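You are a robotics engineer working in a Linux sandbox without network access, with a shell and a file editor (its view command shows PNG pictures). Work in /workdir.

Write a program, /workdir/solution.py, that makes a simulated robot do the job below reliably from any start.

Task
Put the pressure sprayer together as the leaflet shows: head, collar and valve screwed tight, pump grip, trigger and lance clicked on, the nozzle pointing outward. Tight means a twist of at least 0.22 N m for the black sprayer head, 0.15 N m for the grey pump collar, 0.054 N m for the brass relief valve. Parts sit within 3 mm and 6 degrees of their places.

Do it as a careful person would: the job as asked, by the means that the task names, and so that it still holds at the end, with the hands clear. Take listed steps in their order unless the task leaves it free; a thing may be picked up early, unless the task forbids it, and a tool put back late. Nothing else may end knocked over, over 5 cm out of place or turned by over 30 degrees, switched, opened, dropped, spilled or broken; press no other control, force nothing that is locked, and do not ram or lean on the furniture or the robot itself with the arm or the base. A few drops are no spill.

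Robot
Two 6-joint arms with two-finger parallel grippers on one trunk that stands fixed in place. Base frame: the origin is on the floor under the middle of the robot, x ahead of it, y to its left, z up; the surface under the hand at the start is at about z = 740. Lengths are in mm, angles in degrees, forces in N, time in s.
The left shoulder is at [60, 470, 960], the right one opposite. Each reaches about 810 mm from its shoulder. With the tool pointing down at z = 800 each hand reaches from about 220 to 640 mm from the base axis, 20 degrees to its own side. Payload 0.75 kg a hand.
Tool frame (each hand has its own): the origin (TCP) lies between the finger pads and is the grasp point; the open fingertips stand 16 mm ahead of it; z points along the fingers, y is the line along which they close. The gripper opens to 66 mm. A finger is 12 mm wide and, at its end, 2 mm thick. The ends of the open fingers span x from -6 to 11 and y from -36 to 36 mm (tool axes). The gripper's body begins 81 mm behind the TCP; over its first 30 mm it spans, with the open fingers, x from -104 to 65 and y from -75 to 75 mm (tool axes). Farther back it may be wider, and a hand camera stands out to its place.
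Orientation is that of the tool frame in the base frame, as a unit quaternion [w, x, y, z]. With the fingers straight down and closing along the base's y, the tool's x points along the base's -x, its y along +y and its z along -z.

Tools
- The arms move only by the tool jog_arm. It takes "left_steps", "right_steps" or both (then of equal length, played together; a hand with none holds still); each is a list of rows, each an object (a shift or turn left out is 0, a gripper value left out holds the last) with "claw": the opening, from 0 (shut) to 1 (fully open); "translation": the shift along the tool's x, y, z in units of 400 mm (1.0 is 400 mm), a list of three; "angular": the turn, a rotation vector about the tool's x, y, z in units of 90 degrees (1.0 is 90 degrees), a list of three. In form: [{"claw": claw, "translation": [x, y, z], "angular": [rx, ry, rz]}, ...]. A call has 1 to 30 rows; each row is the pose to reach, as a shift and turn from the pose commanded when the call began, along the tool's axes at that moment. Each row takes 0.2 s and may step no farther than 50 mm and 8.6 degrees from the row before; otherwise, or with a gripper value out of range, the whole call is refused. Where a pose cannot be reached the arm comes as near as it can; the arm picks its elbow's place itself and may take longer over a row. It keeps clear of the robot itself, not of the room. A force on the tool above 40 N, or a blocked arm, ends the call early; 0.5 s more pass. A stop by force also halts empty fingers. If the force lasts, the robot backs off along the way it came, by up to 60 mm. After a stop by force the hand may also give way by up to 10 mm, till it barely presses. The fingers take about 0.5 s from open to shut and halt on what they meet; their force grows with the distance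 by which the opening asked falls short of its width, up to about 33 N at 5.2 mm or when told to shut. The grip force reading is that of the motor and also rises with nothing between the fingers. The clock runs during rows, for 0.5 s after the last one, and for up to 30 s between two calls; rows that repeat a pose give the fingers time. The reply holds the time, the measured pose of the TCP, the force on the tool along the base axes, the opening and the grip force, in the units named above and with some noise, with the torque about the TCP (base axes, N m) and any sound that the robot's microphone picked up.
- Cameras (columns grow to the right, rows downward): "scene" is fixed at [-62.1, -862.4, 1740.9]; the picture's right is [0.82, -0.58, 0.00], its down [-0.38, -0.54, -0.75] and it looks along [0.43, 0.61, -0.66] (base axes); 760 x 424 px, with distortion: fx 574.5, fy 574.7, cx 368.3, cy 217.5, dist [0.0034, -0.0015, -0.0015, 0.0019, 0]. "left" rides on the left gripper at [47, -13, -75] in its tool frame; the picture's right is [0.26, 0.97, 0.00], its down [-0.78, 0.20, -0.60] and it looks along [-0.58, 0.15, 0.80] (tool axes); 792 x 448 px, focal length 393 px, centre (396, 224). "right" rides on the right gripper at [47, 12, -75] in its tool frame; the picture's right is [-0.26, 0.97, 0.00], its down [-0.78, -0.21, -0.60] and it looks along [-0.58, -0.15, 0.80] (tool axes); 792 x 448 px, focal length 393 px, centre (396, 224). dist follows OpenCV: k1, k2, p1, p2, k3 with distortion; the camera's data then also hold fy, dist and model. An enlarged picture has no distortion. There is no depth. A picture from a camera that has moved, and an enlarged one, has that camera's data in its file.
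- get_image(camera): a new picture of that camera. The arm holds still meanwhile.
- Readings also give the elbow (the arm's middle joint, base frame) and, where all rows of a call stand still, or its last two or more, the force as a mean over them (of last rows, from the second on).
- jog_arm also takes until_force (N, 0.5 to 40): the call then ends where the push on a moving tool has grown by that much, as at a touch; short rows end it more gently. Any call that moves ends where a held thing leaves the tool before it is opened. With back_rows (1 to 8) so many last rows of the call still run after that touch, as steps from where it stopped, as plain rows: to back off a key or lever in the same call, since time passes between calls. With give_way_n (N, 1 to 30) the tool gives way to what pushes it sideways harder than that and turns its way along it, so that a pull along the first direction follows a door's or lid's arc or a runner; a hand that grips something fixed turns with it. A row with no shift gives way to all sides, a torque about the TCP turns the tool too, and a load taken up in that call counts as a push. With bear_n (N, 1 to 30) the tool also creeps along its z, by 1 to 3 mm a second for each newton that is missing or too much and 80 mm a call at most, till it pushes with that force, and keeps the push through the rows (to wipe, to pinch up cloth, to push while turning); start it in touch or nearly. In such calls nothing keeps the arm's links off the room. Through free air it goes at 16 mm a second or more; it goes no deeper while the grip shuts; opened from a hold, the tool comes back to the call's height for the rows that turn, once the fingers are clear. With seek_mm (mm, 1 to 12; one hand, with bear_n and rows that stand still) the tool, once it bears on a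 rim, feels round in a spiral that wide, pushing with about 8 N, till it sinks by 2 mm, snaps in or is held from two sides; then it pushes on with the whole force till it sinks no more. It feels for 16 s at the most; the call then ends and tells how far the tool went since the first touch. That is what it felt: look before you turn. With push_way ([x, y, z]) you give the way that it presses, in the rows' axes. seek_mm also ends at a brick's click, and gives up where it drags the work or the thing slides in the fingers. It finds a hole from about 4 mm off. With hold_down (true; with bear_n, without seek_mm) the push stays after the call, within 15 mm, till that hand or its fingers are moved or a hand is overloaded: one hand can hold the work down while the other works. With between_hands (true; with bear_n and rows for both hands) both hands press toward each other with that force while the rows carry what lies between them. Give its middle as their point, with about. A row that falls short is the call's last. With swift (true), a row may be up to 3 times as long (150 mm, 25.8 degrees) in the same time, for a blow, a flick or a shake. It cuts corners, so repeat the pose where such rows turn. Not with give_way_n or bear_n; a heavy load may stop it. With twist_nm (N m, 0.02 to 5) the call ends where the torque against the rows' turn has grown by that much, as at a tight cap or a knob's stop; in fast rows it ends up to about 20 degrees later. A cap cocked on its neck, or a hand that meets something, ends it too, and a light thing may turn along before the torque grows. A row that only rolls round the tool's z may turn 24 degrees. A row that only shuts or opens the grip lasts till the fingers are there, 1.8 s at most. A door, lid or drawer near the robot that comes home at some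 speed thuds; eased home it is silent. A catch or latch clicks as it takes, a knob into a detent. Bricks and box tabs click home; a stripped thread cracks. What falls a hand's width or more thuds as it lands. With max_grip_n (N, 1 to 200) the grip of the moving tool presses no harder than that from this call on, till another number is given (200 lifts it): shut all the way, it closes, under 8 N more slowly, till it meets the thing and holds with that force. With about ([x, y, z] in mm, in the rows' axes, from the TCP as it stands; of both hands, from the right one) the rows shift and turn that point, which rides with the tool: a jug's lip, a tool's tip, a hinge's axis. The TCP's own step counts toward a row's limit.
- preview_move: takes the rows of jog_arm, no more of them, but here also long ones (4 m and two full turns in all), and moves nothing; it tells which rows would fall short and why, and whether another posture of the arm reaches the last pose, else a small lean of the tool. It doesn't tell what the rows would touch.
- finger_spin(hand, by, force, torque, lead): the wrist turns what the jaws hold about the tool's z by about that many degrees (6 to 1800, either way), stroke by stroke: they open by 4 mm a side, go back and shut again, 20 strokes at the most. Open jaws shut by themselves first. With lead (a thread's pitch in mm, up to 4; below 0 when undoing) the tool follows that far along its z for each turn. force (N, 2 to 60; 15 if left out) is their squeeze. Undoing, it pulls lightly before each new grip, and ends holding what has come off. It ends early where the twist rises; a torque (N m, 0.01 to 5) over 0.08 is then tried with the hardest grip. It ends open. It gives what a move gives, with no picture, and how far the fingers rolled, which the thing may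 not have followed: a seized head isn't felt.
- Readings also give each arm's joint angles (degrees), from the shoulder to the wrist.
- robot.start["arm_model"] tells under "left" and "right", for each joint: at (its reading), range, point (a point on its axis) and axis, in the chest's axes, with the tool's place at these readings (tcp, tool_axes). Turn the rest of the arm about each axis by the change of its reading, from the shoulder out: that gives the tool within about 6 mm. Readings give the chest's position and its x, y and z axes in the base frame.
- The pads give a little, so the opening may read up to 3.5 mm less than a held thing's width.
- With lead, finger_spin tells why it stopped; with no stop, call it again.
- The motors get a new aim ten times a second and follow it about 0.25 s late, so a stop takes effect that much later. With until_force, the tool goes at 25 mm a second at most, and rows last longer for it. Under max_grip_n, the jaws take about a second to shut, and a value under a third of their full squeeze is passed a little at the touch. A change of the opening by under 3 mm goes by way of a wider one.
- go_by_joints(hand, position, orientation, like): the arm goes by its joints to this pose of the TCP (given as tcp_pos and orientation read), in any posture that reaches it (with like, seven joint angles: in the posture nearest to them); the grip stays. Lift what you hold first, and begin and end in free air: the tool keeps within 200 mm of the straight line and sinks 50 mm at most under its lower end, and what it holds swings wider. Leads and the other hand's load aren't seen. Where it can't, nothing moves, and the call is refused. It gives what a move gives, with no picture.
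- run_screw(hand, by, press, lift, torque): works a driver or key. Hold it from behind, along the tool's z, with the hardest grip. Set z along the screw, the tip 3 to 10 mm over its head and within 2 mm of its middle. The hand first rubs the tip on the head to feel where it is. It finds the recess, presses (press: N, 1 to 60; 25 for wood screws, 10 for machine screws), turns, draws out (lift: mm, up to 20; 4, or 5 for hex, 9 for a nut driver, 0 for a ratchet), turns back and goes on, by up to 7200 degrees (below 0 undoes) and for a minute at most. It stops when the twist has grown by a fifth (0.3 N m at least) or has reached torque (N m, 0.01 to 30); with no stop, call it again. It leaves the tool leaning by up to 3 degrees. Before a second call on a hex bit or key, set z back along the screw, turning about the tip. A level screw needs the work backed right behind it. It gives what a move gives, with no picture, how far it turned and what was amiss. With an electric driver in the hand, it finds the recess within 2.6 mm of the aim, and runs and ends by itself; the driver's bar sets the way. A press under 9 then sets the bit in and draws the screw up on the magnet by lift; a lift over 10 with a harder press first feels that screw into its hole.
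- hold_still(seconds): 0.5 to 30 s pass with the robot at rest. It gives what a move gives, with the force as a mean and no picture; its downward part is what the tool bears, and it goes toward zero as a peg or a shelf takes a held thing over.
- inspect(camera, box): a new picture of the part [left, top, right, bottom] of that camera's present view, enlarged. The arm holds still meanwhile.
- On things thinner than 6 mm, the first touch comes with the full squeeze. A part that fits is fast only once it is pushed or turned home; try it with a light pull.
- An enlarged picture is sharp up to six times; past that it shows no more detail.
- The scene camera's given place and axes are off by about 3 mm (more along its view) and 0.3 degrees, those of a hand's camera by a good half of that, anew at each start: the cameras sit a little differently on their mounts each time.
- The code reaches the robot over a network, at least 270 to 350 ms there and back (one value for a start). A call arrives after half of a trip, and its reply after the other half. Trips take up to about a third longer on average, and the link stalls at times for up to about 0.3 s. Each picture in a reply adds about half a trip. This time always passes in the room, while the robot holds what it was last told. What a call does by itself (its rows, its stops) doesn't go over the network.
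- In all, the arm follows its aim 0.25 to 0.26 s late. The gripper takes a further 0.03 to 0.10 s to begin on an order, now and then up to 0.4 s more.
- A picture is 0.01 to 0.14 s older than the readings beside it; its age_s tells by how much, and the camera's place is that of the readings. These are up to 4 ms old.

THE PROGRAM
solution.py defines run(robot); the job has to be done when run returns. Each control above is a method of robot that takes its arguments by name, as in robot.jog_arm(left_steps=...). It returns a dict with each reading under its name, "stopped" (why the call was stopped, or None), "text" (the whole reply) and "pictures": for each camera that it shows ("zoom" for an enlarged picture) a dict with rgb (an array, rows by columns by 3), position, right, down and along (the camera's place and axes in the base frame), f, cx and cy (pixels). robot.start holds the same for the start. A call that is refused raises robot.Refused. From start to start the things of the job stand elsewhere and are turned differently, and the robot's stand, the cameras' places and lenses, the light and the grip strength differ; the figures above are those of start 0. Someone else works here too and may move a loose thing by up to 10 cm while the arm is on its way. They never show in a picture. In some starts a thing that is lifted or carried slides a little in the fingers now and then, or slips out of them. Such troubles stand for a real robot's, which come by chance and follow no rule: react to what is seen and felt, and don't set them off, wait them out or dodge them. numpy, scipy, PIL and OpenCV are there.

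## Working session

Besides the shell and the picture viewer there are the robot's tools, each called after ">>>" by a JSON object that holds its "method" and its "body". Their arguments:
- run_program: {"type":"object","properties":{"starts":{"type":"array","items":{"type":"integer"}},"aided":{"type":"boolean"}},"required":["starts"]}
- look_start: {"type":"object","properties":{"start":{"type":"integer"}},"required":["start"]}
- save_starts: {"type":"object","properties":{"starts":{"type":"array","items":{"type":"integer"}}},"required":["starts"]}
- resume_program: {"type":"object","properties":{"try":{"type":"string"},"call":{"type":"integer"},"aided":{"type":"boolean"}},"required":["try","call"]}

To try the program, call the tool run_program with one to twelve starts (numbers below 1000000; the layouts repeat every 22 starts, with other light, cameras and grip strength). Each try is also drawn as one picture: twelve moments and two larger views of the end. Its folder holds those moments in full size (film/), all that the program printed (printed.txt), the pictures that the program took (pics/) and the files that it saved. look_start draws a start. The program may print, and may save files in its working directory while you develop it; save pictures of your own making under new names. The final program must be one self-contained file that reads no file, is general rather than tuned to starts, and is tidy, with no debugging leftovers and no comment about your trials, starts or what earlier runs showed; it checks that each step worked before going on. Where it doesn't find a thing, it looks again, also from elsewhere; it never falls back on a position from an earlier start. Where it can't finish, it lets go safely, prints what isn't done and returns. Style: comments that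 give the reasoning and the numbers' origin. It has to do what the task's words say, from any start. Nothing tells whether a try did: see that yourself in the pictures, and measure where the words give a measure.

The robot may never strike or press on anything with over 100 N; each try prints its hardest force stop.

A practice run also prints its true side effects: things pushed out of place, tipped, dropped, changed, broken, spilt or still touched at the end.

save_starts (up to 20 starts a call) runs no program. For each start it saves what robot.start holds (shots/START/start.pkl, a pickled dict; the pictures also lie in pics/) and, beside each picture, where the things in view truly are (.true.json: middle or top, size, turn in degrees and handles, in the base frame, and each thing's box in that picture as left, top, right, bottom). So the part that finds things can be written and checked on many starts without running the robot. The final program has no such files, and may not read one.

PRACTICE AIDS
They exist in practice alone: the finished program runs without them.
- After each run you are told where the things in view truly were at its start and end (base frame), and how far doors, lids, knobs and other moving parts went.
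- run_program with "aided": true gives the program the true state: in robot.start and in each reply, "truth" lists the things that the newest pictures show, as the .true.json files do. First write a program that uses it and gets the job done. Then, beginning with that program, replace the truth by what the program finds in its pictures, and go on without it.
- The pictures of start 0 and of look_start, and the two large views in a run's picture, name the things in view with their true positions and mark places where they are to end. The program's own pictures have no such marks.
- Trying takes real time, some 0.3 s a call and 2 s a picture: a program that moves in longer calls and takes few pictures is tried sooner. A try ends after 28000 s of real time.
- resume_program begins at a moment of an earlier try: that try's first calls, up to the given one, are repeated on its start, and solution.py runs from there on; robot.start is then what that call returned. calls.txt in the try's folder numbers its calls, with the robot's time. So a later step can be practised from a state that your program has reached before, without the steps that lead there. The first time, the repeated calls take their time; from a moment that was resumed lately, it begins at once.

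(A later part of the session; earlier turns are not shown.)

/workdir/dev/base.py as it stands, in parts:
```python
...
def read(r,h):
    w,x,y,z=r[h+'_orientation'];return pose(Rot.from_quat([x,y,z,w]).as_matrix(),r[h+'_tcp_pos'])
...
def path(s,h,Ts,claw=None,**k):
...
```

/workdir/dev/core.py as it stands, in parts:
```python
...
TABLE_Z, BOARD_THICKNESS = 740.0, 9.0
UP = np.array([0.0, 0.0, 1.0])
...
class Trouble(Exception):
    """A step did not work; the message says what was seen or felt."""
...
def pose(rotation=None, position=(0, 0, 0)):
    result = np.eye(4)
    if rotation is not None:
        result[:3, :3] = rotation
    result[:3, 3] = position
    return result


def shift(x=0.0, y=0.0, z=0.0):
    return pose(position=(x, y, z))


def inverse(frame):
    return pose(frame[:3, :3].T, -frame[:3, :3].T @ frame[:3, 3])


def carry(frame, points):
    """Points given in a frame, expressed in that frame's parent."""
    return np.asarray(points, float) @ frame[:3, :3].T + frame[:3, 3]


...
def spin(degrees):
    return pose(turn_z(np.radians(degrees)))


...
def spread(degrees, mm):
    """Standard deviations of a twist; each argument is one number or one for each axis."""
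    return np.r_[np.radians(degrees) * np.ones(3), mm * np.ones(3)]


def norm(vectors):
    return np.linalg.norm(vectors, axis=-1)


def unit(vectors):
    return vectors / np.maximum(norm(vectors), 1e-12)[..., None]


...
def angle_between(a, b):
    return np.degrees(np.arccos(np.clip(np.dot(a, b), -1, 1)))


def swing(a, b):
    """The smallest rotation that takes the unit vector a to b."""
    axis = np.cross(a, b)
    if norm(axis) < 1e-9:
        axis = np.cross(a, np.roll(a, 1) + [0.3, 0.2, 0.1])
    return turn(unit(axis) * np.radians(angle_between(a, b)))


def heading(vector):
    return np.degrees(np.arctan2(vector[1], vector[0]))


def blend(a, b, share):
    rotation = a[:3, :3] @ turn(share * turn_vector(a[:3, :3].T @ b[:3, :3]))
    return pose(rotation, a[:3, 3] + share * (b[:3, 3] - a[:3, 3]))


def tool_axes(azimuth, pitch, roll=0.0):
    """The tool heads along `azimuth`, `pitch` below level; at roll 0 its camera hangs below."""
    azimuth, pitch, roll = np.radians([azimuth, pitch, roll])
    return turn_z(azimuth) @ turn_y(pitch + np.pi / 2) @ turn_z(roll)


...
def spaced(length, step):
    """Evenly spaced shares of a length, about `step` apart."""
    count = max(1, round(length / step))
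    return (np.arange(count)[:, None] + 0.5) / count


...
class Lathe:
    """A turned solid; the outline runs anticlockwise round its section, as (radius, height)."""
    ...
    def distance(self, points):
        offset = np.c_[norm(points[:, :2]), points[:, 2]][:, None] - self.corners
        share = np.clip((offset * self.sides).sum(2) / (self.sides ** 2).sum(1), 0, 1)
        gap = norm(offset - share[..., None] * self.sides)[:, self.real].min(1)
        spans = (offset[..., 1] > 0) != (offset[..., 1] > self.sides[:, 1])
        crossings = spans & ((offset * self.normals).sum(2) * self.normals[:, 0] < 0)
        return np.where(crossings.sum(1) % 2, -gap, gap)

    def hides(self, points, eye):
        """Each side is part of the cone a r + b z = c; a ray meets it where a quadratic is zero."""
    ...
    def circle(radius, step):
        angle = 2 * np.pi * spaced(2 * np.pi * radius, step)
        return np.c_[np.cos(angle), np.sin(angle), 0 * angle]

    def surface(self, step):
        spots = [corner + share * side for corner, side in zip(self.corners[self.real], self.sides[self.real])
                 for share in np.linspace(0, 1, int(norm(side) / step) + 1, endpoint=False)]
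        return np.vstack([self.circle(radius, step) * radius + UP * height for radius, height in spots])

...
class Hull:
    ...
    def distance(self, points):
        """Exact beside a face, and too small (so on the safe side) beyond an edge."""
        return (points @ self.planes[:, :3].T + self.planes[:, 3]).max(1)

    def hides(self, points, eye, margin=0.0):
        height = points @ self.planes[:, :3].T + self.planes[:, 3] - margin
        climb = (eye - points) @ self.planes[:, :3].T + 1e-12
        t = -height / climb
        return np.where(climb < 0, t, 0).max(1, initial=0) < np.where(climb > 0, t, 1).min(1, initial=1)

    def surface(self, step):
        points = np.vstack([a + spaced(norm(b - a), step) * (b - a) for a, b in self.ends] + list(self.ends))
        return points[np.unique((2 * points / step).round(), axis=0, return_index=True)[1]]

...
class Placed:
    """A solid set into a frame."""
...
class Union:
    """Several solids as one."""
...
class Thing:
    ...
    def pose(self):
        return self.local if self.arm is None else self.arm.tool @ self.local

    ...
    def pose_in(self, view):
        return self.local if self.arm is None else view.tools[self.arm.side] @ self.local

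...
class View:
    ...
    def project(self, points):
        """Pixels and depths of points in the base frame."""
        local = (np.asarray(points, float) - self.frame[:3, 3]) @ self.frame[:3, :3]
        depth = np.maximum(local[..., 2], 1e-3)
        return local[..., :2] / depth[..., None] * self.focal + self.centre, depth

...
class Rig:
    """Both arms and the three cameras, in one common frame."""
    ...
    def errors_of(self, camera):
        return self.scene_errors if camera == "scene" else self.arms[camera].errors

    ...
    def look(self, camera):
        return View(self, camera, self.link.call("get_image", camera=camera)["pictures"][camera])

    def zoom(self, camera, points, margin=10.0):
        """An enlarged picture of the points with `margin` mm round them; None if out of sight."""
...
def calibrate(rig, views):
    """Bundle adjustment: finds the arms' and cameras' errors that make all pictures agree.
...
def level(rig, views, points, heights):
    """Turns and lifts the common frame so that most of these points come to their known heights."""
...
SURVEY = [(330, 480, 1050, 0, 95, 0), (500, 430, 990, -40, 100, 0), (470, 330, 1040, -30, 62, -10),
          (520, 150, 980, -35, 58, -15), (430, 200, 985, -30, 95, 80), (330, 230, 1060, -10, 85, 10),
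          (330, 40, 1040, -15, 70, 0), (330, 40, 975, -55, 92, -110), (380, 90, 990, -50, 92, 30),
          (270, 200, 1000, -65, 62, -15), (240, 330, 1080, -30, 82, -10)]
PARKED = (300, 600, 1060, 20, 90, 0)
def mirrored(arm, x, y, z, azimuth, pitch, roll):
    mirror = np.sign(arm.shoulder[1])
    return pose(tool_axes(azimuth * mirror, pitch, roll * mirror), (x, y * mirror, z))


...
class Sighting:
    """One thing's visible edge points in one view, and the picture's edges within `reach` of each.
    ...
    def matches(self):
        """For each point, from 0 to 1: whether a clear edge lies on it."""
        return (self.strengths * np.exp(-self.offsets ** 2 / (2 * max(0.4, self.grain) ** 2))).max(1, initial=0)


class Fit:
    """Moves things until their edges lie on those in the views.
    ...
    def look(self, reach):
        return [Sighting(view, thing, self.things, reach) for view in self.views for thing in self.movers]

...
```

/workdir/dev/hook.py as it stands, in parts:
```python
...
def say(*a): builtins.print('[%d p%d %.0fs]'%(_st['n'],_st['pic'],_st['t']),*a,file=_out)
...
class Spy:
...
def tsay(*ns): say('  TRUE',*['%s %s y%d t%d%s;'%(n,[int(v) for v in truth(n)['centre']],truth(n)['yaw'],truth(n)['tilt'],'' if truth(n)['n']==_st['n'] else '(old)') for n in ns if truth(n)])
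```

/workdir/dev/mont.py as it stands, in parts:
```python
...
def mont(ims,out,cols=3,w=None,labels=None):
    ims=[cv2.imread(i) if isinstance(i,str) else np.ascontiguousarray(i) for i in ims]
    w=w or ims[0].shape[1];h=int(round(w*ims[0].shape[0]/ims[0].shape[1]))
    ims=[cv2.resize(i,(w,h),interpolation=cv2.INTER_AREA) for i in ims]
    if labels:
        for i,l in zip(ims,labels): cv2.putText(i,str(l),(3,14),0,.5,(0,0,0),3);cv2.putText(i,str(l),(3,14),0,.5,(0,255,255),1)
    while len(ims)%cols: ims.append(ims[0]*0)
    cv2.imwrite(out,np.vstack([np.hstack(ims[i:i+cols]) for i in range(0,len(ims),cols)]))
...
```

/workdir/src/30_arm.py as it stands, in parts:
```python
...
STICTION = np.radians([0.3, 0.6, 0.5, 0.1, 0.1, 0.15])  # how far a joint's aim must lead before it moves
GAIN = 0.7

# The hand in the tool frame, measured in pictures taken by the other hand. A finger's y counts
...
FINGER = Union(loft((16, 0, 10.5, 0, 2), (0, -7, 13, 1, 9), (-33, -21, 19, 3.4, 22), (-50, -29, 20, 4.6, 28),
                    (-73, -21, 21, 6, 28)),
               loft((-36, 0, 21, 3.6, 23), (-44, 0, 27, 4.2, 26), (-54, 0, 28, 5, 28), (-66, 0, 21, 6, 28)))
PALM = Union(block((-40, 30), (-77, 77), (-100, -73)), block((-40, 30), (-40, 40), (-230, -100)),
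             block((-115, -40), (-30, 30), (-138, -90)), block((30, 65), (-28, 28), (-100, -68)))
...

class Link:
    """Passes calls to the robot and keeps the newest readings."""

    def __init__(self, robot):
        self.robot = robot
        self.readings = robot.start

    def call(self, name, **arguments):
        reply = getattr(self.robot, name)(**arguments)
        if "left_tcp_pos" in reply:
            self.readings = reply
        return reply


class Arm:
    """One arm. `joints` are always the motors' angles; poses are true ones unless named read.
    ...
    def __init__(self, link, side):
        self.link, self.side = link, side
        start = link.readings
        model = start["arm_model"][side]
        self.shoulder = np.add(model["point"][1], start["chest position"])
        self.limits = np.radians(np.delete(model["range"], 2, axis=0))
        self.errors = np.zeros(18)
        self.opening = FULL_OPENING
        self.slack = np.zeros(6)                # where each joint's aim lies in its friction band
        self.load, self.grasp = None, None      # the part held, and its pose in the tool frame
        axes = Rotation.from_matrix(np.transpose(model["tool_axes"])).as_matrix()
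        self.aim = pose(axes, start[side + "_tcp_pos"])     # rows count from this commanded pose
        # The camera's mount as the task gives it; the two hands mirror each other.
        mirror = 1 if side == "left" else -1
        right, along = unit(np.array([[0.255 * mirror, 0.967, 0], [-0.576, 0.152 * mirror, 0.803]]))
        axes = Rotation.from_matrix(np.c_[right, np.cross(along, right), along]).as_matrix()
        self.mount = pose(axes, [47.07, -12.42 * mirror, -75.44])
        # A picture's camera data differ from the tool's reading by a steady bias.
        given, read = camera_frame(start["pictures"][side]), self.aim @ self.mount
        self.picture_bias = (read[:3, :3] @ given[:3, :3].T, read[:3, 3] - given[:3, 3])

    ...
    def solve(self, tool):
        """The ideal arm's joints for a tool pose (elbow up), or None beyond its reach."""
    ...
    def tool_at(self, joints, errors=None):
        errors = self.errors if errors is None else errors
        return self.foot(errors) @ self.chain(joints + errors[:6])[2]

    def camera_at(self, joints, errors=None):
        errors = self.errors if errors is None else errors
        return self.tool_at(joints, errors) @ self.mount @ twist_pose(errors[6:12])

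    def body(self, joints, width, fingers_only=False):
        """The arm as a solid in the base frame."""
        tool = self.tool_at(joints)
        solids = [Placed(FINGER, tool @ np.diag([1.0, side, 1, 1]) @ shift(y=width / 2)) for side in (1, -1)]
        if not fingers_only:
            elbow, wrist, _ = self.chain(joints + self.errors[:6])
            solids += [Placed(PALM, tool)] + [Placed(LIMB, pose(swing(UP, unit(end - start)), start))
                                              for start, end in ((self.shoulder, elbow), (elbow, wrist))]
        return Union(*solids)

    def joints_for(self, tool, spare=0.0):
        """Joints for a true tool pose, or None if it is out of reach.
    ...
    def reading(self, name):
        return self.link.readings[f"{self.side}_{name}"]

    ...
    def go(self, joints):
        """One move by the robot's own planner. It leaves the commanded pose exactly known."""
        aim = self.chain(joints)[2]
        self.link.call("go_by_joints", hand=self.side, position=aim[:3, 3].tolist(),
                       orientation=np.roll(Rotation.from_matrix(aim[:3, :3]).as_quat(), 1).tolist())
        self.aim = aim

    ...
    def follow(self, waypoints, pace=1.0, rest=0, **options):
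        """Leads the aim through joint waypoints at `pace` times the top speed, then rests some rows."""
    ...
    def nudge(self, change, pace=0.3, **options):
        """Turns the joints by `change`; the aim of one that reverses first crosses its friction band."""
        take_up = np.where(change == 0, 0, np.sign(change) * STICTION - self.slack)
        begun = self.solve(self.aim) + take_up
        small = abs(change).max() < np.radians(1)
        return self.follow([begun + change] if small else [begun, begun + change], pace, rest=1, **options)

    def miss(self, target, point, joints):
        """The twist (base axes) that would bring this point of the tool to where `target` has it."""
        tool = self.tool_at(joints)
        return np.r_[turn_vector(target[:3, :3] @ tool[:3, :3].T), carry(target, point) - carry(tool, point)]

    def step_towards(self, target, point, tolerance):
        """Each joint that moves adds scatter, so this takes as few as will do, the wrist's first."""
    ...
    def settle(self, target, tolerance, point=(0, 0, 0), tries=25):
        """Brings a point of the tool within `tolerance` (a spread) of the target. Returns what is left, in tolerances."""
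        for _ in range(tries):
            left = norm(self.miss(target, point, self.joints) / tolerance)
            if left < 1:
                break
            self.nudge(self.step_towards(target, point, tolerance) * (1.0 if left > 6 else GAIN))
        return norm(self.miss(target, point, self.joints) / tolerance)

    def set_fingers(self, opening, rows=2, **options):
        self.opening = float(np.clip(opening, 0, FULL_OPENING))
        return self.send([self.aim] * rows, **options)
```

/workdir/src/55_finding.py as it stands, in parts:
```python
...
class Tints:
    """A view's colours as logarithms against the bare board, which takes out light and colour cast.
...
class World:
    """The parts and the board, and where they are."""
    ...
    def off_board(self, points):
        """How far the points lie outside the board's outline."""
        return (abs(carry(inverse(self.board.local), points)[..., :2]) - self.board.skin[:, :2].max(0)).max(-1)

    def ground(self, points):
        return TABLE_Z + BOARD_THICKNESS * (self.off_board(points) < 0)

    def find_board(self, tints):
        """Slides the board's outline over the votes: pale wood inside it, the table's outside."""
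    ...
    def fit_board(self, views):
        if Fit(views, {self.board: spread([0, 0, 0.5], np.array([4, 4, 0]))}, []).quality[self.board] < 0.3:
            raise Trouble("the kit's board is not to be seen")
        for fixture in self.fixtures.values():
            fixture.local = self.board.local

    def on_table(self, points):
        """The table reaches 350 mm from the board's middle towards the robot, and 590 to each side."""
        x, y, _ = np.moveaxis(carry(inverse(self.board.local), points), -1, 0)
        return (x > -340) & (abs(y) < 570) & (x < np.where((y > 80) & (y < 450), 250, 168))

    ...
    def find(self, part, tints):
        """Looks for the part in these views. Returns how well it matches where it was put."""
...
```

```bash
cd /workdir && cat runs/015*/out.txt | sed 's/, /,/g' | cut -c1-330
```

```text
[1 p0 4s] follow [ 0.68  1.28  0.12 -1.21 -0.    0.61]
[2 p0 5s] go [ 0.29  1.08  0.22 -0.08 -0.03  0.42]
[3 p0 8s] follow [-0.48  0.86  0.11  1.19  0.15 -0.47]
[4 p0 10s] go [-0.48  0.78  0.19  0.24  0.05 -0.42]
[5 p0 14s] at [-0.14  0.72  0.72  0.1   0.13 -0.33]
[11 p0 22s] [[2.3,6.1,11.1],[1.3,1.8,1.9],[-1.2,-1.2,-0.7],[-0.7,-0.5,-1.1],[0.8,-0.3,-0.8],[-0.9,0.5,-0.9]]
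[28 p0 44s] [[-5.0,0.7,3.3],[-1.3,-0.0,2.5],[1.3,1.3,3.6],[1.2,1.8,3.1],[-0.1,0.0,-1.8],[-0.2,-0.2,-1.0],[0.2,0.5,-0.1],[0.3,0.5,0.1],[0.6,0.8,1.8],[-0.0,-0.3,1.5],[0.3,-0.2,0.9],[0.5,-0.0,0.5],[-0.6,-0.3,-1.5],[1.1,0.0,-1.7],[-1.3,0.2,-1.5],[-0.3,-0.4,-1.4]]
[106 p0 144s] right 0.8 [6,16,7,10,4,18,25,7] aim-q [-0.14 -0.91 -0.33 -0.05  0.07  0.09]
[106 p0 144s]    down [[-0.1,0.4,-1.0],[1.5,0.3,0.8],[0.9,0.3,-0.1],[-0.1,0.6,-2.6],[0.1,-0.2,-1.1],[-1.6,-0.5,-1.6],[1.1,0.0,-2.2],[0.3,0.5,-1.6]]
[114 p0 154s] [[-7.0,-9.0,-1.1],[1.0,2.1,6.5],[0.2,0.3,-0.9],[0.9,1.4,-0.3],[0.6,1.2,1.7],[-0.5,0.1,0.9],[0.2,1.3,0.7],[0.0,0.7,0.4]]
[123 p0 166s] [[7.0,6.6,4.4],[-0.8,-1.7,-3.3],[-1.3,-1.4,-2.6],[0.2,-1.4,-2.2],[-0.2,-1.0,-1.4],[-0.4,-1.4,-1.3],[0.7,0.5,0.5],[-1.2,-1.7,0.5]]
[221 p0 291s] right 0.45 [8,8,11,20,25,7,10,18] aim-q [ 0.05 -1.22  0.03 -0.02 -0.13  0.29]
[221 p0 291s]    down [[0.2,0.3,-0.8],[0.6,-0.2,-3.1],[0.1,-0.2,-2.6],[0.8,-0.3,-1.8],[-0.7,-0.0,-3.7],[-0.3,-0.2,-1.8],[-0.1,0.1,-2.6],[0.4,0.5,-1.2]]
[223 p0 301s] at [-0.02  0.28  1.33  0.1   0.16 -0.05]
[245 p0 331s] [[6.1,-5.2,13.3],[-2.3,-0.7,-0.3],[-0.7,0.9,-0.8],[-0.3,1.0,-0.8],[1.3,-1.1,0.3],[-1.2,-0.4,-0.8],[0.4,0.8,-0.8],[1.3,1.9,-1.0],[-0.5,1.0,-0.9],[-0.7,0.9,-0.8],[1.5,-2.5,2.5],[1.1,-0.3,1.3],[-3.1,1.3,-2.6],[1.5,0.0,-0.2],[0.1,0.9,-0.4],[-1.1,-0.1,-0.1],[0.6,-1.1,0.8],[1.9,-0.3,0.9],[-1.9,-1.6,0.7],[0.4,3.0,-2.3],[-
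[249 p0 336s] [[-4.5,1.0,-1.2],[-0.1,0.5,1.5],[1.7,-1.2,2.1]]
[343 p0 458s] left 0.8 [22,3,11,25,20,6,4,21] aim-q [-0.07 -1.13 -0.    0.   -0.11 -0.03]
[343 p0 458s]    down [[-0.2,1.4,-2.8],[-0.2,-0.9,-0.4],[0.0,0.4,-1.3],[1.1,0.0,0.3],[-1.6,1.8,-2.0],[0.1,-0.2,-1.3],[1.6,-0.9,1.5],[-1.0,0.6,-0.6]]
[368 p0 489s] [[-4.2,-0.9,5.1],[1.0,0.5,1.4],[1.3,0.4,1.0],[-1.0,-1.0,-0.3],[0.5,0.1,-0.5],[-1.5,0.8,-1.7],[1.9,-1.4,1.6],[-1.4,-0.5,0.5],[-0.7,2.0,-2.8],[0.7,0.7,-1.4],[-1.1,-0.2,-1.0],[0.3,0.2,-0.7],[-0.5,0.1,1.1],[1.0,0.6,0.4],[1.3,0.9,0.1],[-0.8,-1.2,-0.0],[1.0,-0.2,-0.1],[0.4,0.1,-0.6],[-1.8,1.7,-2.0],[1.5,0.1,-0.1],[0.2,-1
[380 p0 505s] [[4.4,-3.3,-1.8],[-2.5,-1.7,0.1],[0.1,1.8,0.2],[1.3,-1.5,1.8],[-1.9,0.2,0.4],[-0.2,-1.3,1.1],[0.9,1.1,0.1],[-1.8,-1.1,0.2],[1.1,0.7,0.0],[1.3,0.8,-0.3],[1.3,0.9,-0.9]]
[533 p0 700s] left 0.45 [25,11,25,25,25,21,25,25] aim-q [ 0.39 -1.18 -0.88 -0.03 -0.36 -0.12]
[533 p0 700s]    down [[-0.7,-0.0,-0.6],[-1.1,2.0,-2.8],[0.6,-0.4,-0.6],[1.8,2.1,-1.5],[-0.4,1.7,-1.6],[-0.9,1.4,-0.4],[-0.6,0.3,-0.3],[0.2,-0.4,0.0]]
[1 p0 4s] follow [ 0.67  1.19  0.3  -1.3  -0.3   0.56]
[2 p0 5s] go [ 0.5   0.92  0.43 -0.17  0.04  0.48]
[3 p0 8s] follow [-0.51  0.27  0.05  1.07  0.17 -0.55]
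[4 p0 9s] go [-0.32  0.25  0.14  0.08  0.22 -0.46]
[5 p0 14s] at [ 0.2   0.82  0.59  0.09 -0.12 -0.22]
[20 p0 33s] [[4.1,3.3,11.3],[0.7,2.6,2.5],[-1.2,-0.9,-2.4],[-0.5,-1.7,-2.6],[-1.0,-0.5,-1.9],[0.6,1.6,0.6],[1.0,1.1,0.3],[-1.1,-1.9,-0.7],[0.6,1.4,0.8],[-0.9,-0.3,0.5],[-0.1,0.9,-0.1],[0.3,0.4,-0.5],[-0.0,-2.7,-0.7],[0.3,1.2,-0.7],[-0.7,-0.7,-0.3]]
[38 p0 55s] [[-4.8,1.1,2.8],[-2.2,1.3,2.0],[0.3,0.3,0.8],[1.1,1.2,0.1],[-0.4,-1.1,-0.2],[0.1,-0.4,-0.5],[-0.1,0.7,0.1],[-0.0,0.6,0.9],[0.2,-1.5,0.6],[0.3,0.7,0.2],[-1.3,-1.4,-0.7],[-0.4,0.3,-1.0],[-0.7,0.5,-0.5],[0.8,-0.5,-0.4],[0.4,2.4,4.6],[1.5,0.3,0.6],[1.0,0.8,0.5]]
[173 p0 223s] right 0.8 [15,17,25,25,24,25,15,14] aim-q [-0.22 -1.37  0.23  0.13 -0.38  0.13]
[173 p0 223s]    down [[0.2,0.8,-1.5],[0.7,0.4,-1.8],[0.2,-0.4,-4.4],[-0.1,-0.8,-1.5],[0.6,1.1,-2.5],[-0.1,0.2,-0.4],[-0.6,-1.2,-2.8],[0.3,0.8,-0.4]]
[197 p0 253s] [[-7.0,-8.8,0.1],[1.2,-0.1,3.8],[0.2,0.7,3.4],[-0.2,0.6,0.3],[0.1,0.8,0.4],[0.4,0.8,0.3],[0.5,0.9,0.2],[0.6,0.9,-0.0],[-0.0,-1.1,0.3],[0.6,-0.3,0.3],[0.7,-0.2,0.2],[-0.1,0.5,0.2],[-0.2,0.5,0.1],[1.1,-0.4,-1.4],[0.4,-1.3,-0.9],[-1.2,0.5,-1.3],[-0.1,-0.2,-1.1],[-0.2,-0.5,-0.7],[-0.3,-0.7,-0.7],[-0.6,-1.3,-1.0],[-0.0,
[206 p0 264s] [[6.3,5.6,4.9],[-1.0,4.2,3.1],[0.9,-0.4,0.8],[0.5,-1.2,0.5],[-0.8,0.2,-0.6],[-0.9,0.2,-0.9],[-1.0,0.0,-0.9],[-1.1,0.0,-0.9]]
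[262 p0 335s] right 0.45 [24,8,8,4,3,8,15,11] aim-q [-0.28 -1.15  0.16  0.16 -0.02  0.14]
[262 p0 335s]    down [[-0.6,-0.7,-0.3],[-0.9,-1.2,-2.7],[1.4,1.7,2.2],[0.6,-1.6,-2.0],[-0.2,1.7,0.7],[1.1,0.1,-2.7],[-0.6,0.9,1.0],[0.2,1.2,-2.2]]
[264 p0 344s] at [ 0.05  0.14  1.63 -0.2   0.1   0.56]
[266 p0 347s] [[6.7,-6.4,13.9],[-1.3,1.2,0.1]]
[269 p0 351s] [[-3.8,0.7,0.0],[0.1,-1.6,2.1]]
[372 p0 480s] left 0.8 [2,2,18,25,4,13,11,25] aim-q [ 0.17 -0.97 -1.15 -0.2   0.03  0.33]
[372 p0 480s]    down [[0.4,1.2,-1.5],[0.2,-0.1,-2.3],[-0.1,0.5,-2.7],[-0.5,-0.8,-2.3],[-1.1,2.3,-2.8],[-0.2,2.0,-1.0],[-1.3,-0.4,-2.0],[-0.3,0.6,0.3]]
[383 p0 494s] [[-3.5,-0.8,6.0],[-0.2,-0.5,0.5],[0.2,-1.1,0.6],[0.3,-1.0,0.3],[0.9,2.0,-1.0],[0.3,-1.1,0.1],[0.7,-0.8,-0.2],[-0.5,1.1,0.2],[0.2,-0.7,0.7],[0.1,-0.6,0.5],[0.3,-0.3,0.3]]
[409 p0 526s] [[4.5,-0.1,-1.7],[-0.6,-1.6,0.3],[1.7,0.4,0.6],[0.7,-0.9,0.7],[0.7,-0.8,0.8],[0.7,-0.8,1.0],[0.7,-0.8,1.0],[0.6,-0.8,1.1],[-0.3,1.1,0.3],[-0.9,-1.3,0.1],[0.8,2.1,-0.7],[-1.9,-0.2,-1.2],[-1.1,-0.0,-1.1],[-1.0,-0.3,-0.6],[1.8,-1.1,1.3],[-0.7,-0.2,0.6],[1.7,-1.3,1.4],[0.3,0.4,0.1],[0.0,0.7,-0.3],[-0.4,1.2,-0.7],[0.0,0
[524 p0 670s] left 0.45 [11,25,11,20,25,8,25,19] aim-q [ 0.28 -0.93 -1.05 -0.31 -0.1   0.29]
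[524 p0 670s]    down [[-0.7,3.2,-0.5],[-1.0,2.2,-3.0],[0.0,-0.6,-2.1],[-1.2,1.3,-1.5],[-1.5,-1.0,-0.1],[-0.7,1.0,-2.6],[-0.8,1.5,-0.5],[0.6,-0.4,-1.3]]
```

```bash
cd /workdir
python3 - <<'E'
s=open('/workdir/src/30_arm.py').read()
s=s.replace("GAIN = 0.7\n","SAG = np.radians([0, 1.0, 0.5, 0, 0, 0])                 # how far the joints hang below their aim\n").replace("(1.0 if left > 6 else GAIN)","(1.0 if left > 8 else 0.7)")
s=s.replace('''        self.load, self.grasp = None, None      # the part held, and its pose in the tool frame
''','''        self.load = None                        # the part held
''')
s=s.replace('''        solids = [Placed(FINGER, tool @ np.diag([1.0, side, 1, 1]) @ shift(y=width / 2)) for side in (1, -1)]
''','''        solids = [Placed(FINGER, tool @ frame) for frame in finger_frames(width)]
''')
s=s.replace('''

class Link:''','''FINGER_SKIN, PALM_SKIN = FINGER.surface(20), PALM.surface(40)


def finger_frames(width):
    return [np.diag([1.0, side, 1, 1]) @ shift(y=width / 2) for side in (1, -1)]


class Link:''',1)
open('/workdir/src/30_arm.py','w').write(s)
E
cat > src/60_pilot.py <<'E'
# --------------------------------------------------------------------------------------
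# Moving among the things
# --------------------------------------------------------------------------------------

ROOM = 20.0     # kept clear in long moves: the soft arm strays by up to 11 mm


class Pilot:
    """Plans and makes the arms' moves so that nothing is touched."""

    def __init__(self, rig, world):
        self.rig, self.world = rig, world
        self.random = np.random.default_rng(0)

    def gauge(self, arm, opening=None, ignore=(), load=None, grasp=None, ground=0.0):
        """A function that tells for given joints how far the arm and its load are from everything.

        By default the hand is as it is now. `ground` is added to the distance from the table.
        """
        if opening is None:
            opening, load, grasp = max(arm.width, arm.opening), arm.load, arm.load and arm.load.local
        other = self.rig.other(arm)
        other_body = other.body(other.joints, other.width)
        things = [thing for thing in self.world.things if thing not in ignore and thing is not load and thing.radius < 150]
        skins = [carry(thing.pose, thing.skin) for thing in things]
        centres, radii = np.array([thing.centre for thing in things]), np.array([thing.radius for thing in things])
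        leaflet = Placed(self.world.fixtures["leaflet"].shape, self.world.board.local)
        own = [PALM_SKIN] + [carry(frame, FINGER_SKIN) for frame in finger_frames(opening)]
        own = np.vstack(own + ([carry(grasp, load.skin[::3])] if load else []))

        def room(joints):
            tool, body = arm.tool_at(joints), arm.body(joints, opening)
            if load:
                body = Union(body, Placed(load.shape, tool @ grasp))
            points = carry(tool, own)
            gaps = [(points[:, 2] - self.world.ground(points, 3.0)).min() + ground, leaflet.distance(points).min(),
                    other_body.distance(points).min() - 5, 50]
            near = np.flatnonzero(body.distance(centres) - radii < min(gaps))
            if len(near):
                gaps.append(body.distance(np.vstack([skins[i] for i in near])).min())
            return min(gaps)

        return room

    @staticmethod
    def is_free(arm, room, waypoints):
        """Close to its ends a path may come as near to things as the ends themselves do."""
        ends = [(arm.tool_at(joints)[:3, 3], room(joints)) for joints in (waypoints[0], waypoints[-1])]
        for a, b in zip(waypoints, waypoints[1:]):
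            for share in spaced(abs(b - a) @ [600, 500, 400, 200, 200, 100], 25):
                joints = a + share * (b - a)
                place = arm.tool_at(joints)[:3, 3]
                if room(joints) < min([ROOM] + [gap - 2 + 0.15 * norm(place - end) for end, gap in ends]):
                    return False
        return True

    def route(self, arm, goal, room=None):
        """Waypoints to these joints: straight, else over the things, else by some random detour."""
        room, start = room or self.gauge(arm), arm.joints
        tools = arm.tool_at(start), arm.tool_at(goal)

        def detours():
            yield []
            for back, rise in itertools.product((0, 50), (30, 70, 120, 180, 250)):
                top = min(tool[2, 3] for tool in tools) + rise
                backed = [tool @ shift(z=-back) for tool in tools]
                high = [shift(z=max(0, top - tool[2, 3])) @ tool for tool in backed]
                yield [arm.joints_for(tool) for tool in (backed[0], *high, backed[1])]
                yield [joints - [0, max(0, top - tool[2, 3]) / 500, 0, 0, 0, 0] for joints, tool in zip((start, goal), tools)]
            for _ in range(150):
                offsets = self.random.normal(size=(2, 3)) * [50, 50, 70] + [-10, 0, 90]
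                yield [arm.joints_for(shift(*offset) @ tool) for offset, tool in zip(offsets, tools)]

        for between in detours():
            if all(joints is not None for joints in between) and self.is_free(arm, room, [start, *between, goal]):
                return [*between, goal]
        return None

    def travel(self, arm, tool, pace=None):
        goal = arm.joints_for(tool)
        waypoints = None if goal is None else self.route(arm, goal)
        if waypoints is None:
            raise Trouble(f"no free way for the {arm.side} arm")
        arm.follow([joints - SAG for joints in waypoints], pace or (0.6 if arm.load else 1.0), rest=1)

    @staticmethod
    def glide(arm, tool, pace=0.3, **options):
        """A short straight move; the aim keeps its present lead over the joints."""
        start, joints = arm.tool, arm.joints
        count = int(norm(tool[:3, 3] - start[:3, 3]) / 12) + 1
        line = [arm.joints_for(blend(start, tool, (i + 1) / count), -1.5) for i in range(count)]
        if any(step is None for step in line):
            raise Trouble(f"a straight move leads out of the {arm.side} arm's reach")
        middle, waypoints = arm.solve(arm.aim) - arm.slack - joints, []
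        for before, step in zip([joints] + line, line):
            waypoints.append(step + middle + STICTION * np.clip((step - before) / np.radians(0.2), -1, 1))
        return arm.follow([waypoints[0] - line[0] + joints] + waypoints, pace, rest=1, **options)

    def park(self, arm):
        self.travel(arm, mirrored(arm, *PARKED))

    def watch(self, arm, points, distance=220.0, elevation=25.0, unlike=(), ignore=(), avoid=None):
        """Takes the free hand to where its camera sees these points well, and not along `unlike`."""
        middle, room, found = points.mean(0), self.gauge(arm), []
        other = self.rig.other(arm)
        blockers = Union(other.body(other.joints, other.width), *[Placed(thing.shape, thing.pose) for thing in self.world.things
                         if thing not in ignore and norm(thing.centre - middle) < thing.radius + distance])
        sight = unit(np.array([0, 0, 20]) - arm.mount[:3, 3])       # the gap between the open fingertips
        for azimuth, pitch, roll in itertools.product(range(-180, 180, 15), range(25, 125, 12), (0, 180)):
            axes = tool_axes(azimuth, pitch, roll)
            way = axes @ sight
            for far in (distance, 1.4 * distance):
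                eye = middle - far * way
                tool = pose(axes, eye - axes @ arm.mount[:3, 3])
                joints = arm.joints_for(tool, 3) if way[2] < 0 else None
                if joints is not None:
                    cost = (abs(np.degrees(np.arcsin(-way[2])) - elevation) / 25 + far / distance + norm(joints - arm.joints) / 3
                            + sum(3 * (way @ seen) ** 4 for seen in unlike))
                    found.append((cost, len(found), tool, joints, eye))
        best = []
        for cost, index, tool, joints, eye in sorted(found):
            if len(best) > 2 and cost > sorted(best)[2][0]:
                break
            if room(joints) > ROOM + 10:
                best.append((cost + 6 * blockers.hides(points, eye).mean(), index, tool))
        for _, _, tool in sorted(best)[:5]:
            if self.route(arm, arm.joints_for(tool)):
                return self.travel(arm, tool)
        raise Trouble(f"the {arm.side} hand finds no place to look from")


E
python3 - <<'E'
s=open('/workdir/src/55_finding.py').read()
s=s.replace('''    def ground(self, points):
        return TABLE_Z + BOARD_THICKNESS * (self.off_board(points) < 0)''','''    def ground(self, points, margin=0.0):
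        return TABLE_Z + BOARD_THICKNESS * (self.off_board(points) < margin)''')
open('/workdir/src/55_finding.py','w').write(s)
E
cat >> dev/hook.py <<'E'
import os,glob,json
def _key(start): return '%d_%d_%d'%tuple(np.round(np.array(start['pictures']['scene']['position'])*10))
def state_of(rig,W): return dict(err={c:rig.errors_of(c).copy() for c in rig.first},arms={s:(a.aim,a.slack,a.opening,a.load and a.load.name) for s,a in rig.arms.items()},
    things={t.name:t.local for t in [*W.parts.values(),*W.fixtures.values()]})
def restore(rig,W,S,arms=True):
    for c,e in S['err'].items():rig.errors_of(c)[:]=e
    for t in [*W.parts.values(),*W.fixtures.values()]:t.local=S['things'][t.name]
    if arms:
        for s,a in rig.arms.items():
            a.aim,a.slack,a.opening,l=S['arms'][s];a.load=l and W.parts[l]
            if l:a.load.arm=a
def checkpoint(label,rig,W,extra=None):
    pickle.dump(dict(state_of(rig,W),n=_st['n'],start=_st['start'],extra=extra),open('cp_%s.pkl'%label,'wb'));say('CHECKPOINT',label,'call',_st['n'])
def begin(robot,resume=None):
    """rig, world, extra; from a checkpoint or the cache"""
    spy=Spy(robot);W=World()
    if resume:
        S=pickle.load(open('/workdir/runs/%s/cp_%s.pkl'%resume,'rb'));now=spy.start;spy.start=pickle.load(open(S['start'],'rb'));rig=Rig(spy)
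        _st.update(n=S['n'],start=S['start']);restore(rig,W,S)
        if 'left_tcp_pos' in now:rig.link.readings=now
        else:rig.link.call('hold_still',seconds=.5)
        return rig,W,S['extra']
    rig=Rig(spy);f='/workdir/cache/'+_key(robot.start);_st['start']=f+'_start.pkl';pickle.dump({k:v for k,v in robot.start.items()},open(_st['start'],'wb'))
    for arm in rig.arms.values():
        q=arm.joints_for(mirrored(arm,*PARKED));arm.follow([q]);arm.go(q)
    if os.path.exists(f+'.pkl'):restore(rig,W,pickle.load(open(f+'.pkl','rb')),False);return rig,W,None
    V=[rig.look('scene')]+[rig.zoom('scene',P,190) for P in ([800,-150,860],[520,250,750],[520,-250,750])]
    for arm in rig.arms.values():
        for s in SURVEY:arm.follow([arm.joints_for(mirrored(arm,*s))],rest=1);V.append(rig.look(arm.side))
        arm.follow([arm.joints_for(mirrored(arm,*PARKED))])
    V=[v for v in V if v];n,pts=calibrate(rig,V);tints=[Tints(v) for v in V];W.find_board(tints);pts=pts[W.on_table(pts)];level(rig,V,pts,W.ground(pts));W.fit_board(V)
    say(n,[(n,round(W.find(W.parts[n],tints),2)) for n in 'flask head seal rod lance barrel strainer grip collar trigger valve'.split()])
    pickle.dump(state_of(rig,W),open(f+'.pkl','wb'));return rig,W,None
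_shots=[]
def shot(view,things,occ,label='',focus=None,rad=None,size=300,frame=None):
    if view is None:return
    import copy
    view=copy.copy(view)
    if frame is not None:view.frame=frame
    c=carry(things[0].pose_in(view),things[0].middle) if focus is None else focus;u,d=view.project(c);r=(rad or things[0].radius*1.2)*view.focal/d;s=size/2/r
    sg=-1 if view.frame[2,1]>0 else 1
    M=np.array([[sg*s,0,size/2-sg*s*u[0]],[0,sg*s,size/2-sg*s*u[1]]]);src=np.ascontiguousarray(view.rgb[:,:,::-1])
    if s<.7:src=cv2.GaussianBlur(src,(0,0),min(.4/s,5))
    im=cv2.warpAffine(src,M,(size,size),flags=cv2.INTER_CUBIC);im=(255*(im/255)**.75).astype(np.uint8)
    for t in things:
        S=Sighting(view,t,occ,1.2)
        for p,m in zip(view.project(S.points)[0],S.matches()):
            q=np.clip(M@np.r_[p,1],-999,9999);cv2.circle(im,(int(q[0]*16),int(q[1]*16)),10,(0,255,0) if m>.3 else (255,0,255),-1,cv2.LINE_AA,4)
    l='%d %s %s'%(_st['n'],view.camera[0],label);cv2.putText(im,l,(2,12),0,.42,(0,0,0),3);cv2.putText(im,l,(2,12),0,.42,(0,255,255),1)
    _shots.append(1);cv2.imwrite('shot_%03d_%d.jpg'%(len(_shots),_st['n']),im)
def show(fit,label='',focus=None,rad=None):
    for v,o in zip(fit.views,fit.state[6*len(fit.movers):].reshape(-1,3)):shot(v,fit.movers,fit.things,label,focus,rad,frame=shift(*o)@v.frame)
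    say('  fit',label,*['%s q%.2f d%s r%s sd%s'%(t.name,fit.quality[t],fit.state[6*i+3:6*i+6].round(1),np.degrees(fit.state[6*i:6*i+3]).round(1),np.sqrt(np.diag(fit.sureness[t]))[3:].round(1)) for i,t in enumerate(fit.movers)],'cam',fit.state[6*len(fit.movers)+3:].round(1))
E
mkdir -p cache; cat > dev/lab.py <<'E'
# ---- experiment helpers ----
SITES={'flask':(142,42.4,9),'strainer':(87,42,10),'seal':(2.2,42,11.5),'head':(30,52,4),'barrel':(116.5,32.2,9),'rod':(130,8,6),'collar':(9.5,42.2,10),'grip':(21,38,8),'valve':(17,15.8,10),'trigger':(16,20.6,10),'lance':(26,15.6,9)}
def grasp_pose(name,az,pitch,roll=0,site=None):
    h,w,d=site or SITES[name];return shift(z=h)@pose(tool_axes(az,pitch,roll))@shift(-2*(pitch!=90),0,-d)
class Lab:
    def __init__(s,robot,resume=None):
        s.rig,s.W,s.extra=begin(robot,resume);s.P=Pilot(s.rig,s.W);s.L,s.R=s.rig.arms.values();s.p=s.W.parts
    def cp(s,l):checkpoint(l,s.rig,s.W)
    def az(s,a,pt):return heading(np.asarray(pt)-a.shoulder)
    def snap(s,a,part,pts=None,m=8):return s.rig.zoom(a if isinstance(a,str) else a.side,carry(part.pose,part.skin) if pts is None else pts,m)
    def pick(s,a,name,pitch,roll=0,az=None,site=None,grip=200,lift=40):
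        part=s.p[name];az=s.az(a,part.centre) if az is None else az;w=(site or SITES[name])[1]
        G=grasp_pose(name,az-heading(part.pose[:3,0]),pitch,roll,site);a.opening=min(66,w+24)
        say('PICK',name,'room',s.P.gauge(a,a.opening,[part])(a.joints_for(part.pose@G)))
        s.P.travel(a,part.pose@G@shift(z=-45))
        show(Fit([s.snap(a,part)],{part:spread([.5,.5,0 if part.turned else 2],np.array([1.5,1.5,.7]))},s.W.things),'pre '+name)
        T=part.pose@G;s.P.glide(a,T@shift(z=-12));a.settle(T@shift(z=-12),spread(2,2.5));s.P.glide(a,T);n=_st['n'];a.settle(T,spread(1.5,1.3),(0,0,10),8);say(' settled',_st['n']-n,a.miss(T,(0,0,10),a.joints)[3:])
        a.set_fingers(w+5);a.set_fingers(0,max_grip_n=grip);say(' width',a.width,'force',a.reading('grasp_force'))
        part.local,part.arm,a.load=inverse(a.tool)@part.pose,a,part
        if lift:s.P.glide(a,shift(z=lift)@a.tool);say(' lifted; width',a.width,'F',a.reading('force'))
    def drop(s,a,extra=16,back=35):
        part=a.load;part.local,part.arm,a.load=part.pose,None,None
        a.set_fingers(a.width+extra,max_grip_n=200)
        if back:s.P.glide(a,a.tool@shift(z=-back))
    def goal(s,a,F,az=None):
        """tool pose that puts the held part's axis on frame F with the tool heading az (None: as now)"""
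        part=a.load
        if az is None:
            now=part.pose;return pose(swing(now[:3,2],F[:3,2])@now[:3,:3],F[:3,3])@inverse(part.local)
        T=F@inverse(part.local);d=T[:3,2] if T[2,2]>-.97 else -T[:3,0]
        return F@spin(az-heading(d))@inverse(part.local)
    def both(s,a,base,label,dp=spread([4,4,0],2.),db=spread([.3,.3,0],1.5),focus=None):
        part=a.load;o=s.rig.other(a);pts=np.vstack([carry(part.pose,part.skin),focus+np.array([[25,25,0],[-25,-25,-25]])])
        dp=dp.copy();db=db.copy();dp[2]=0 if part.turned else dp[0];db[2]=0 if base.turned else .04
        f=Fit([s.snap(a,part,pts),s.snap(o,part,pts)],{part:dp,base:db},s.W.things);show(f,label,(pts.min(0)+pts.max(0))/2,max(35,np.ptp(pts[:,2])*.6))
    def rel(s,a,F):
        X=inverse(F)@a.load.pose;return np.r_[F[:3,:3]@X[:3,3],angle_between(X[:3,2],UP)].round(1)
    def bring(s,a,base,M,az=None,gap=12):
        F=base.pose@M;o=s.rig.other(a);az=s.az(a,F[:3,3]) if az is None else az
        s.P.travel(a,s.goal(a,F@shift(z=gap+25),az));s.P.glide(a,s.goal(a,F@shift(z=gap)))
        ring=Lathe.circle(1,.6)*(norm(a.load.skin[:,:2]).min()+8)
        o.opening=66;s.P.watch(o,carry(F,np.vstack([ring+[0,0,2],ring+[0,0,gap+5],ring+[0,0,gap+15]])),unlike=[unit(F[:3,3]-a.camera_at(a.joints)[:3,3])],ignore=[a.load],elevation=20)
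        s.both(a,base,'in hand',focus=F[:3,3])
    def lower(s,a,base,M,depth,tol=.6,step=3,hover=2):
        F=base.pose@M;pt=a.load.local[:3,3];n=_st['n']
        s.P.glide(a,s.goal(a,F@shift(z=hover+5)))
        a.settle(s.goal(a,F@shift(z=hover)),spread(1.5,np.array([tol,tol,1.5])),pt);say(' hover',_st['n']-n,s.rel(a,F))
        for z in np.arange(hover-step,-depth-.01,-step):
            T=s.goal(a,F@shift(z=s.rel(a,F)[2]-step));a.nudge(a.step_towards(T,pt,spread(3,np.array([1.2,1.2,1.5]))));say('   aim',z,s.rel(a,F),'F',a.reading('force'))
    def see(s,o,name,label='',d=spread([3,3,0],2.),**k):
        part=s.p[name];d=d.copy();d[2]=0 if part.turned else .1
        show(Fit([s.snap(o,part),s.snap(s.rig.other(o),part)],{part:d},s.W.things),label or name,**k);X=inverse(s.p['flask'].pose)@part.pose;say(' ',name,'on flask',X[:3,3].round(1),'tilt %.1f yaw %.0f'%(angle_between(X[:3,2],UP),heading(part.pose[:3,0])));tsay(name,'flask')
E
cat > dev/x5.py <<'E'
def run(robot):
    s=Lab(robot);L,R,P,p=s.L,s.R,s.P,s.p;fl=p['flask']
    s.pick(L,'flask',60)
    F=shift(335,-10,740);P.travel(L,s.goal(L,F@shift(z=35),-60));P.watch(R,carry(fl.pose,fl.skin[::200]),300,ignore=[fl])
    show(Fit([s.snap(L,fl),s.snap(R,fl)],{fl:spread([4,4,0],2.)},s.W.things),'flask held');tsay('flask');say(s.rig.link.call('hold_still',seconds=1)['left_mean force'])
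    P.glide(L,s.goal(L,F@shift(z=8)))
    for i in range(5):say(s.rel(L,F),L.reading('force'));P.glide(L,shift(z=-3)@L.tool)
    s.drop(L);s.see(R,'flask');s.cp('flask')
    s.pick(L,'strainer',80);s.bring(L,fl,shift(z=150));tsay('strainer');s.cp('strainer')
    s.lower(L,fl,shift(z=150),9)
E
./build dev/lab.py dev/x5.py
cat > dev/o.sh <<'E'
#!/bin/bash
# o.sh [run] : out.txt + montage of shots
cd /workdir; r=${1:-$(ls -d runs/* | tail -1)}; cat $r/out.txt | sed 's/  */ /g; s/\[ /[/g; s/ \]/]/g; s/np.float64//g; s/np.int64//g' | cut -c1-260; ./py - <<P
import glob;from mont import mont
f=sorted(glob.glob('$r/shot_*.jpg'))[-${2:-20}:]
if f:mont(f,'v/a.png',min(5,len(f)))
P
E
chmod +x dev/o.sh
```

```text
(no output)
```

>>> {"method": "run_program", "body": {"starts": [23], "aided": true}}

```text
start 23: the program ran to its end; ended at 213 s after 114 calls; force stops 0; side effects: sp strainer is still touched; picture: runs/016_start23/film.png
truly, at the start (base frame, mm): teal sprayer flask middle [486.0, 43.0, 824.0], turned -66.0 degrees; white strainer tube middle [512.0, 429.0, 797.0], turned 64.0 degrees; red neck seal middle [470.0, 270.0, 759.0], turned -90.0 degrees; brass pump barrel middle [590.0, 378.0, 808.0], turned 150.0 degrees; piston rod middle [470.0, -90.0, 820.0], turned -90.0 degrees; black sprayer head middle [617.0, 183.0, 780.0], turned 157.0 degrees; grey pump collar middle [386.0, 162.0, 754.0], turned 158.0 degrees; yellow pump grip middle [309.0, -132.0, 755.0], turned -14.0 degrees; brass relief valve middle [478.0, -359.0, 761.0], turned -57.0 degrees; red thumb trigger middle [657.0, -86.0, 760.0], turned -86.0 degrees; brass spray lance middle [580.0, -285.0, 789.0], turned -90.0 degrees; sprayer kit board middle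 [560.0, 40.0, 776.0], turned -90.0 degrees
truly, at the end (base frame, mm): teal sprayer flask middle [341.0, -11.0, 815.0], turned -75.0 degrees; white strainer tube middle [341.0, -11.0, 932.0], turned 9.0 degrees; red neck seal middle [470.0, 270.0, 759.0], turned -90.0 degrees; brass pump barrel middle [590.0, 378.0, 808.0], turned 150.0 degrees; piston rod middle [470.0, -90.0, 820.0], turned -90.0 degrees; black sprayer head middle [617.0, 183.0, 780.0], turned 157.0 degrees; grey pump collar middle [386.0, 162.0, 754.0], turned 158.0 degrees; yellow pump grip middle [309.0, -132.0, 755.0], turned -14.0 degrees; brass relief valve middle [478.0, -359.0, 761.0], turned -57.0 degrees; red thumb trigger middle [657.0, -86.0, 760.0], turned -86.0 degrees; brass spray lance middle [580.0, -285.0, 789.0], turned -90.0 degrees; sprayer kit board middle [560.0, 40.0, 776.0], turned -90.0 degrees
```

```bash
cd /workdir && dev/o.sh
```

```text
[54 p26 87s] {'left': (1533), 'right': (1576), 'scene': (470)} [('flask', (0.68)), ('head', (0.68)), ('seal', (0.69)), ('rod', (0.63)), ('lance', (0.52)), ('barrel', (0.59)), ('strainer', (0.58)), ('grip', (0.59)), ('collar', (0.62)), ('trigger', (0.66)), ('va
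[54 p26 87s] PICK flask room 50
[56 p27 121s] fit pre flask flask q0.74 d[-0.3 -0.3 0.5] r[-0. -0.1 0.] sd[0.5 0.4 0.3] cam []
[59 p27 127s] settled 1 [-0.64 -0.26 0.17]
[61 p27 130s] width 41.7 force 32.9
[62 p27 132s] lifted; width 41.4 F [-0.3, -1.1, -8.5]
[66 p29 140s] fit flask held flask q0.62 d[-0.5 -0.7 -0.1] r[-1.6 -0.4 -0.] sd[0.3 0.2 0.2] cam [0.2 -0.5 -0.5]
[66 p29 140s] TRUE flask [333, -6, 836] y-76 t1;
[67 p29 143s] [4.49, -7.82, -4.8]
[68 p29 144s] [3.4 -1.5 11.7 0.6] [0.0, -1.6, -0.5]
[69 p29 146s] [4.1 -0.4 9. 0.6] [0.6, -0.6, 0.5]
[70 p29 147s] [4.7 -0.7 6.8 0.6] [0.9, -1.5, 0.9]
[71 p29 149s] [4.6 -0.2 2.7 0.6] [0.1, -1.5, -0.8]
[72 p29 150s] [5.3 -0.6 0.9 0.7] [1.5, -2.7, 1.5]
[77 p31 155s] fit flask flask q0.66 d[-0.6 0.3 -0.2] r[0.6 0.9 -0.] sd[0.1 0.2 0.1] cam [-0.1 0.3 0.2]
[77 p31 155s] flask on flask [0. 0. 0.] tilt 0.0 yaw -14
[77 p31 155s] TRUE flask [341, -11, 815] y-75 t0; flask [341, -11, 815] y-75 t0;
[77 p31 155s] CHECKPOINT flask call 77
[77 p31 155s] PICK strainer room 50
[79 p32 161s] fit pre strainer strainer q0.65 d[-0.1 -0.7 0.] r[0.1 0.1 -0.] sd[0.3 0.1 0.3] cam []
[81 p32 165s] settled 0 [-0.41 -0.87 -0.47]
[83 p32 168s] width 40.8 force 33.2
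[84 p32 170s] lifted; width 40.8 F [0.0, -0.4, -4.8]
[89 p34 179s] fit in hand strainer q0.64 d[0.2 -0.4 -0.4] r[0.3 0.2 0.] sd[0.2 0.1 0.2] flask q0.72 d[0.1 -0.1 -0.5] r[0. 0. 0.] sd[0.3 0.4 0.3] cam [-0.1 -0.4 -0.]
[89 p34 179s] TRUE strainer [343, -10, 943] y9 t1;
[89 p34 179s] CHECKPOINT strainer call 89
[111 p34 209s] hover 22 [-0. 0.1 1.1 0.7]
[112 p34 211s] aim -1.0 [1.5 0.2 1.2 0.4] F [-1.3, 2.8, 0.7]
[113 p34 212s] aim -4.0 [1. 0.4 -1. 0.7] F [-4.8, 5.5, -0.9]
[114 p34 213s] aim -7.0 [-1. 0.4 -5.6 1.2] F [-5.7, 9.5, -2.5]
```

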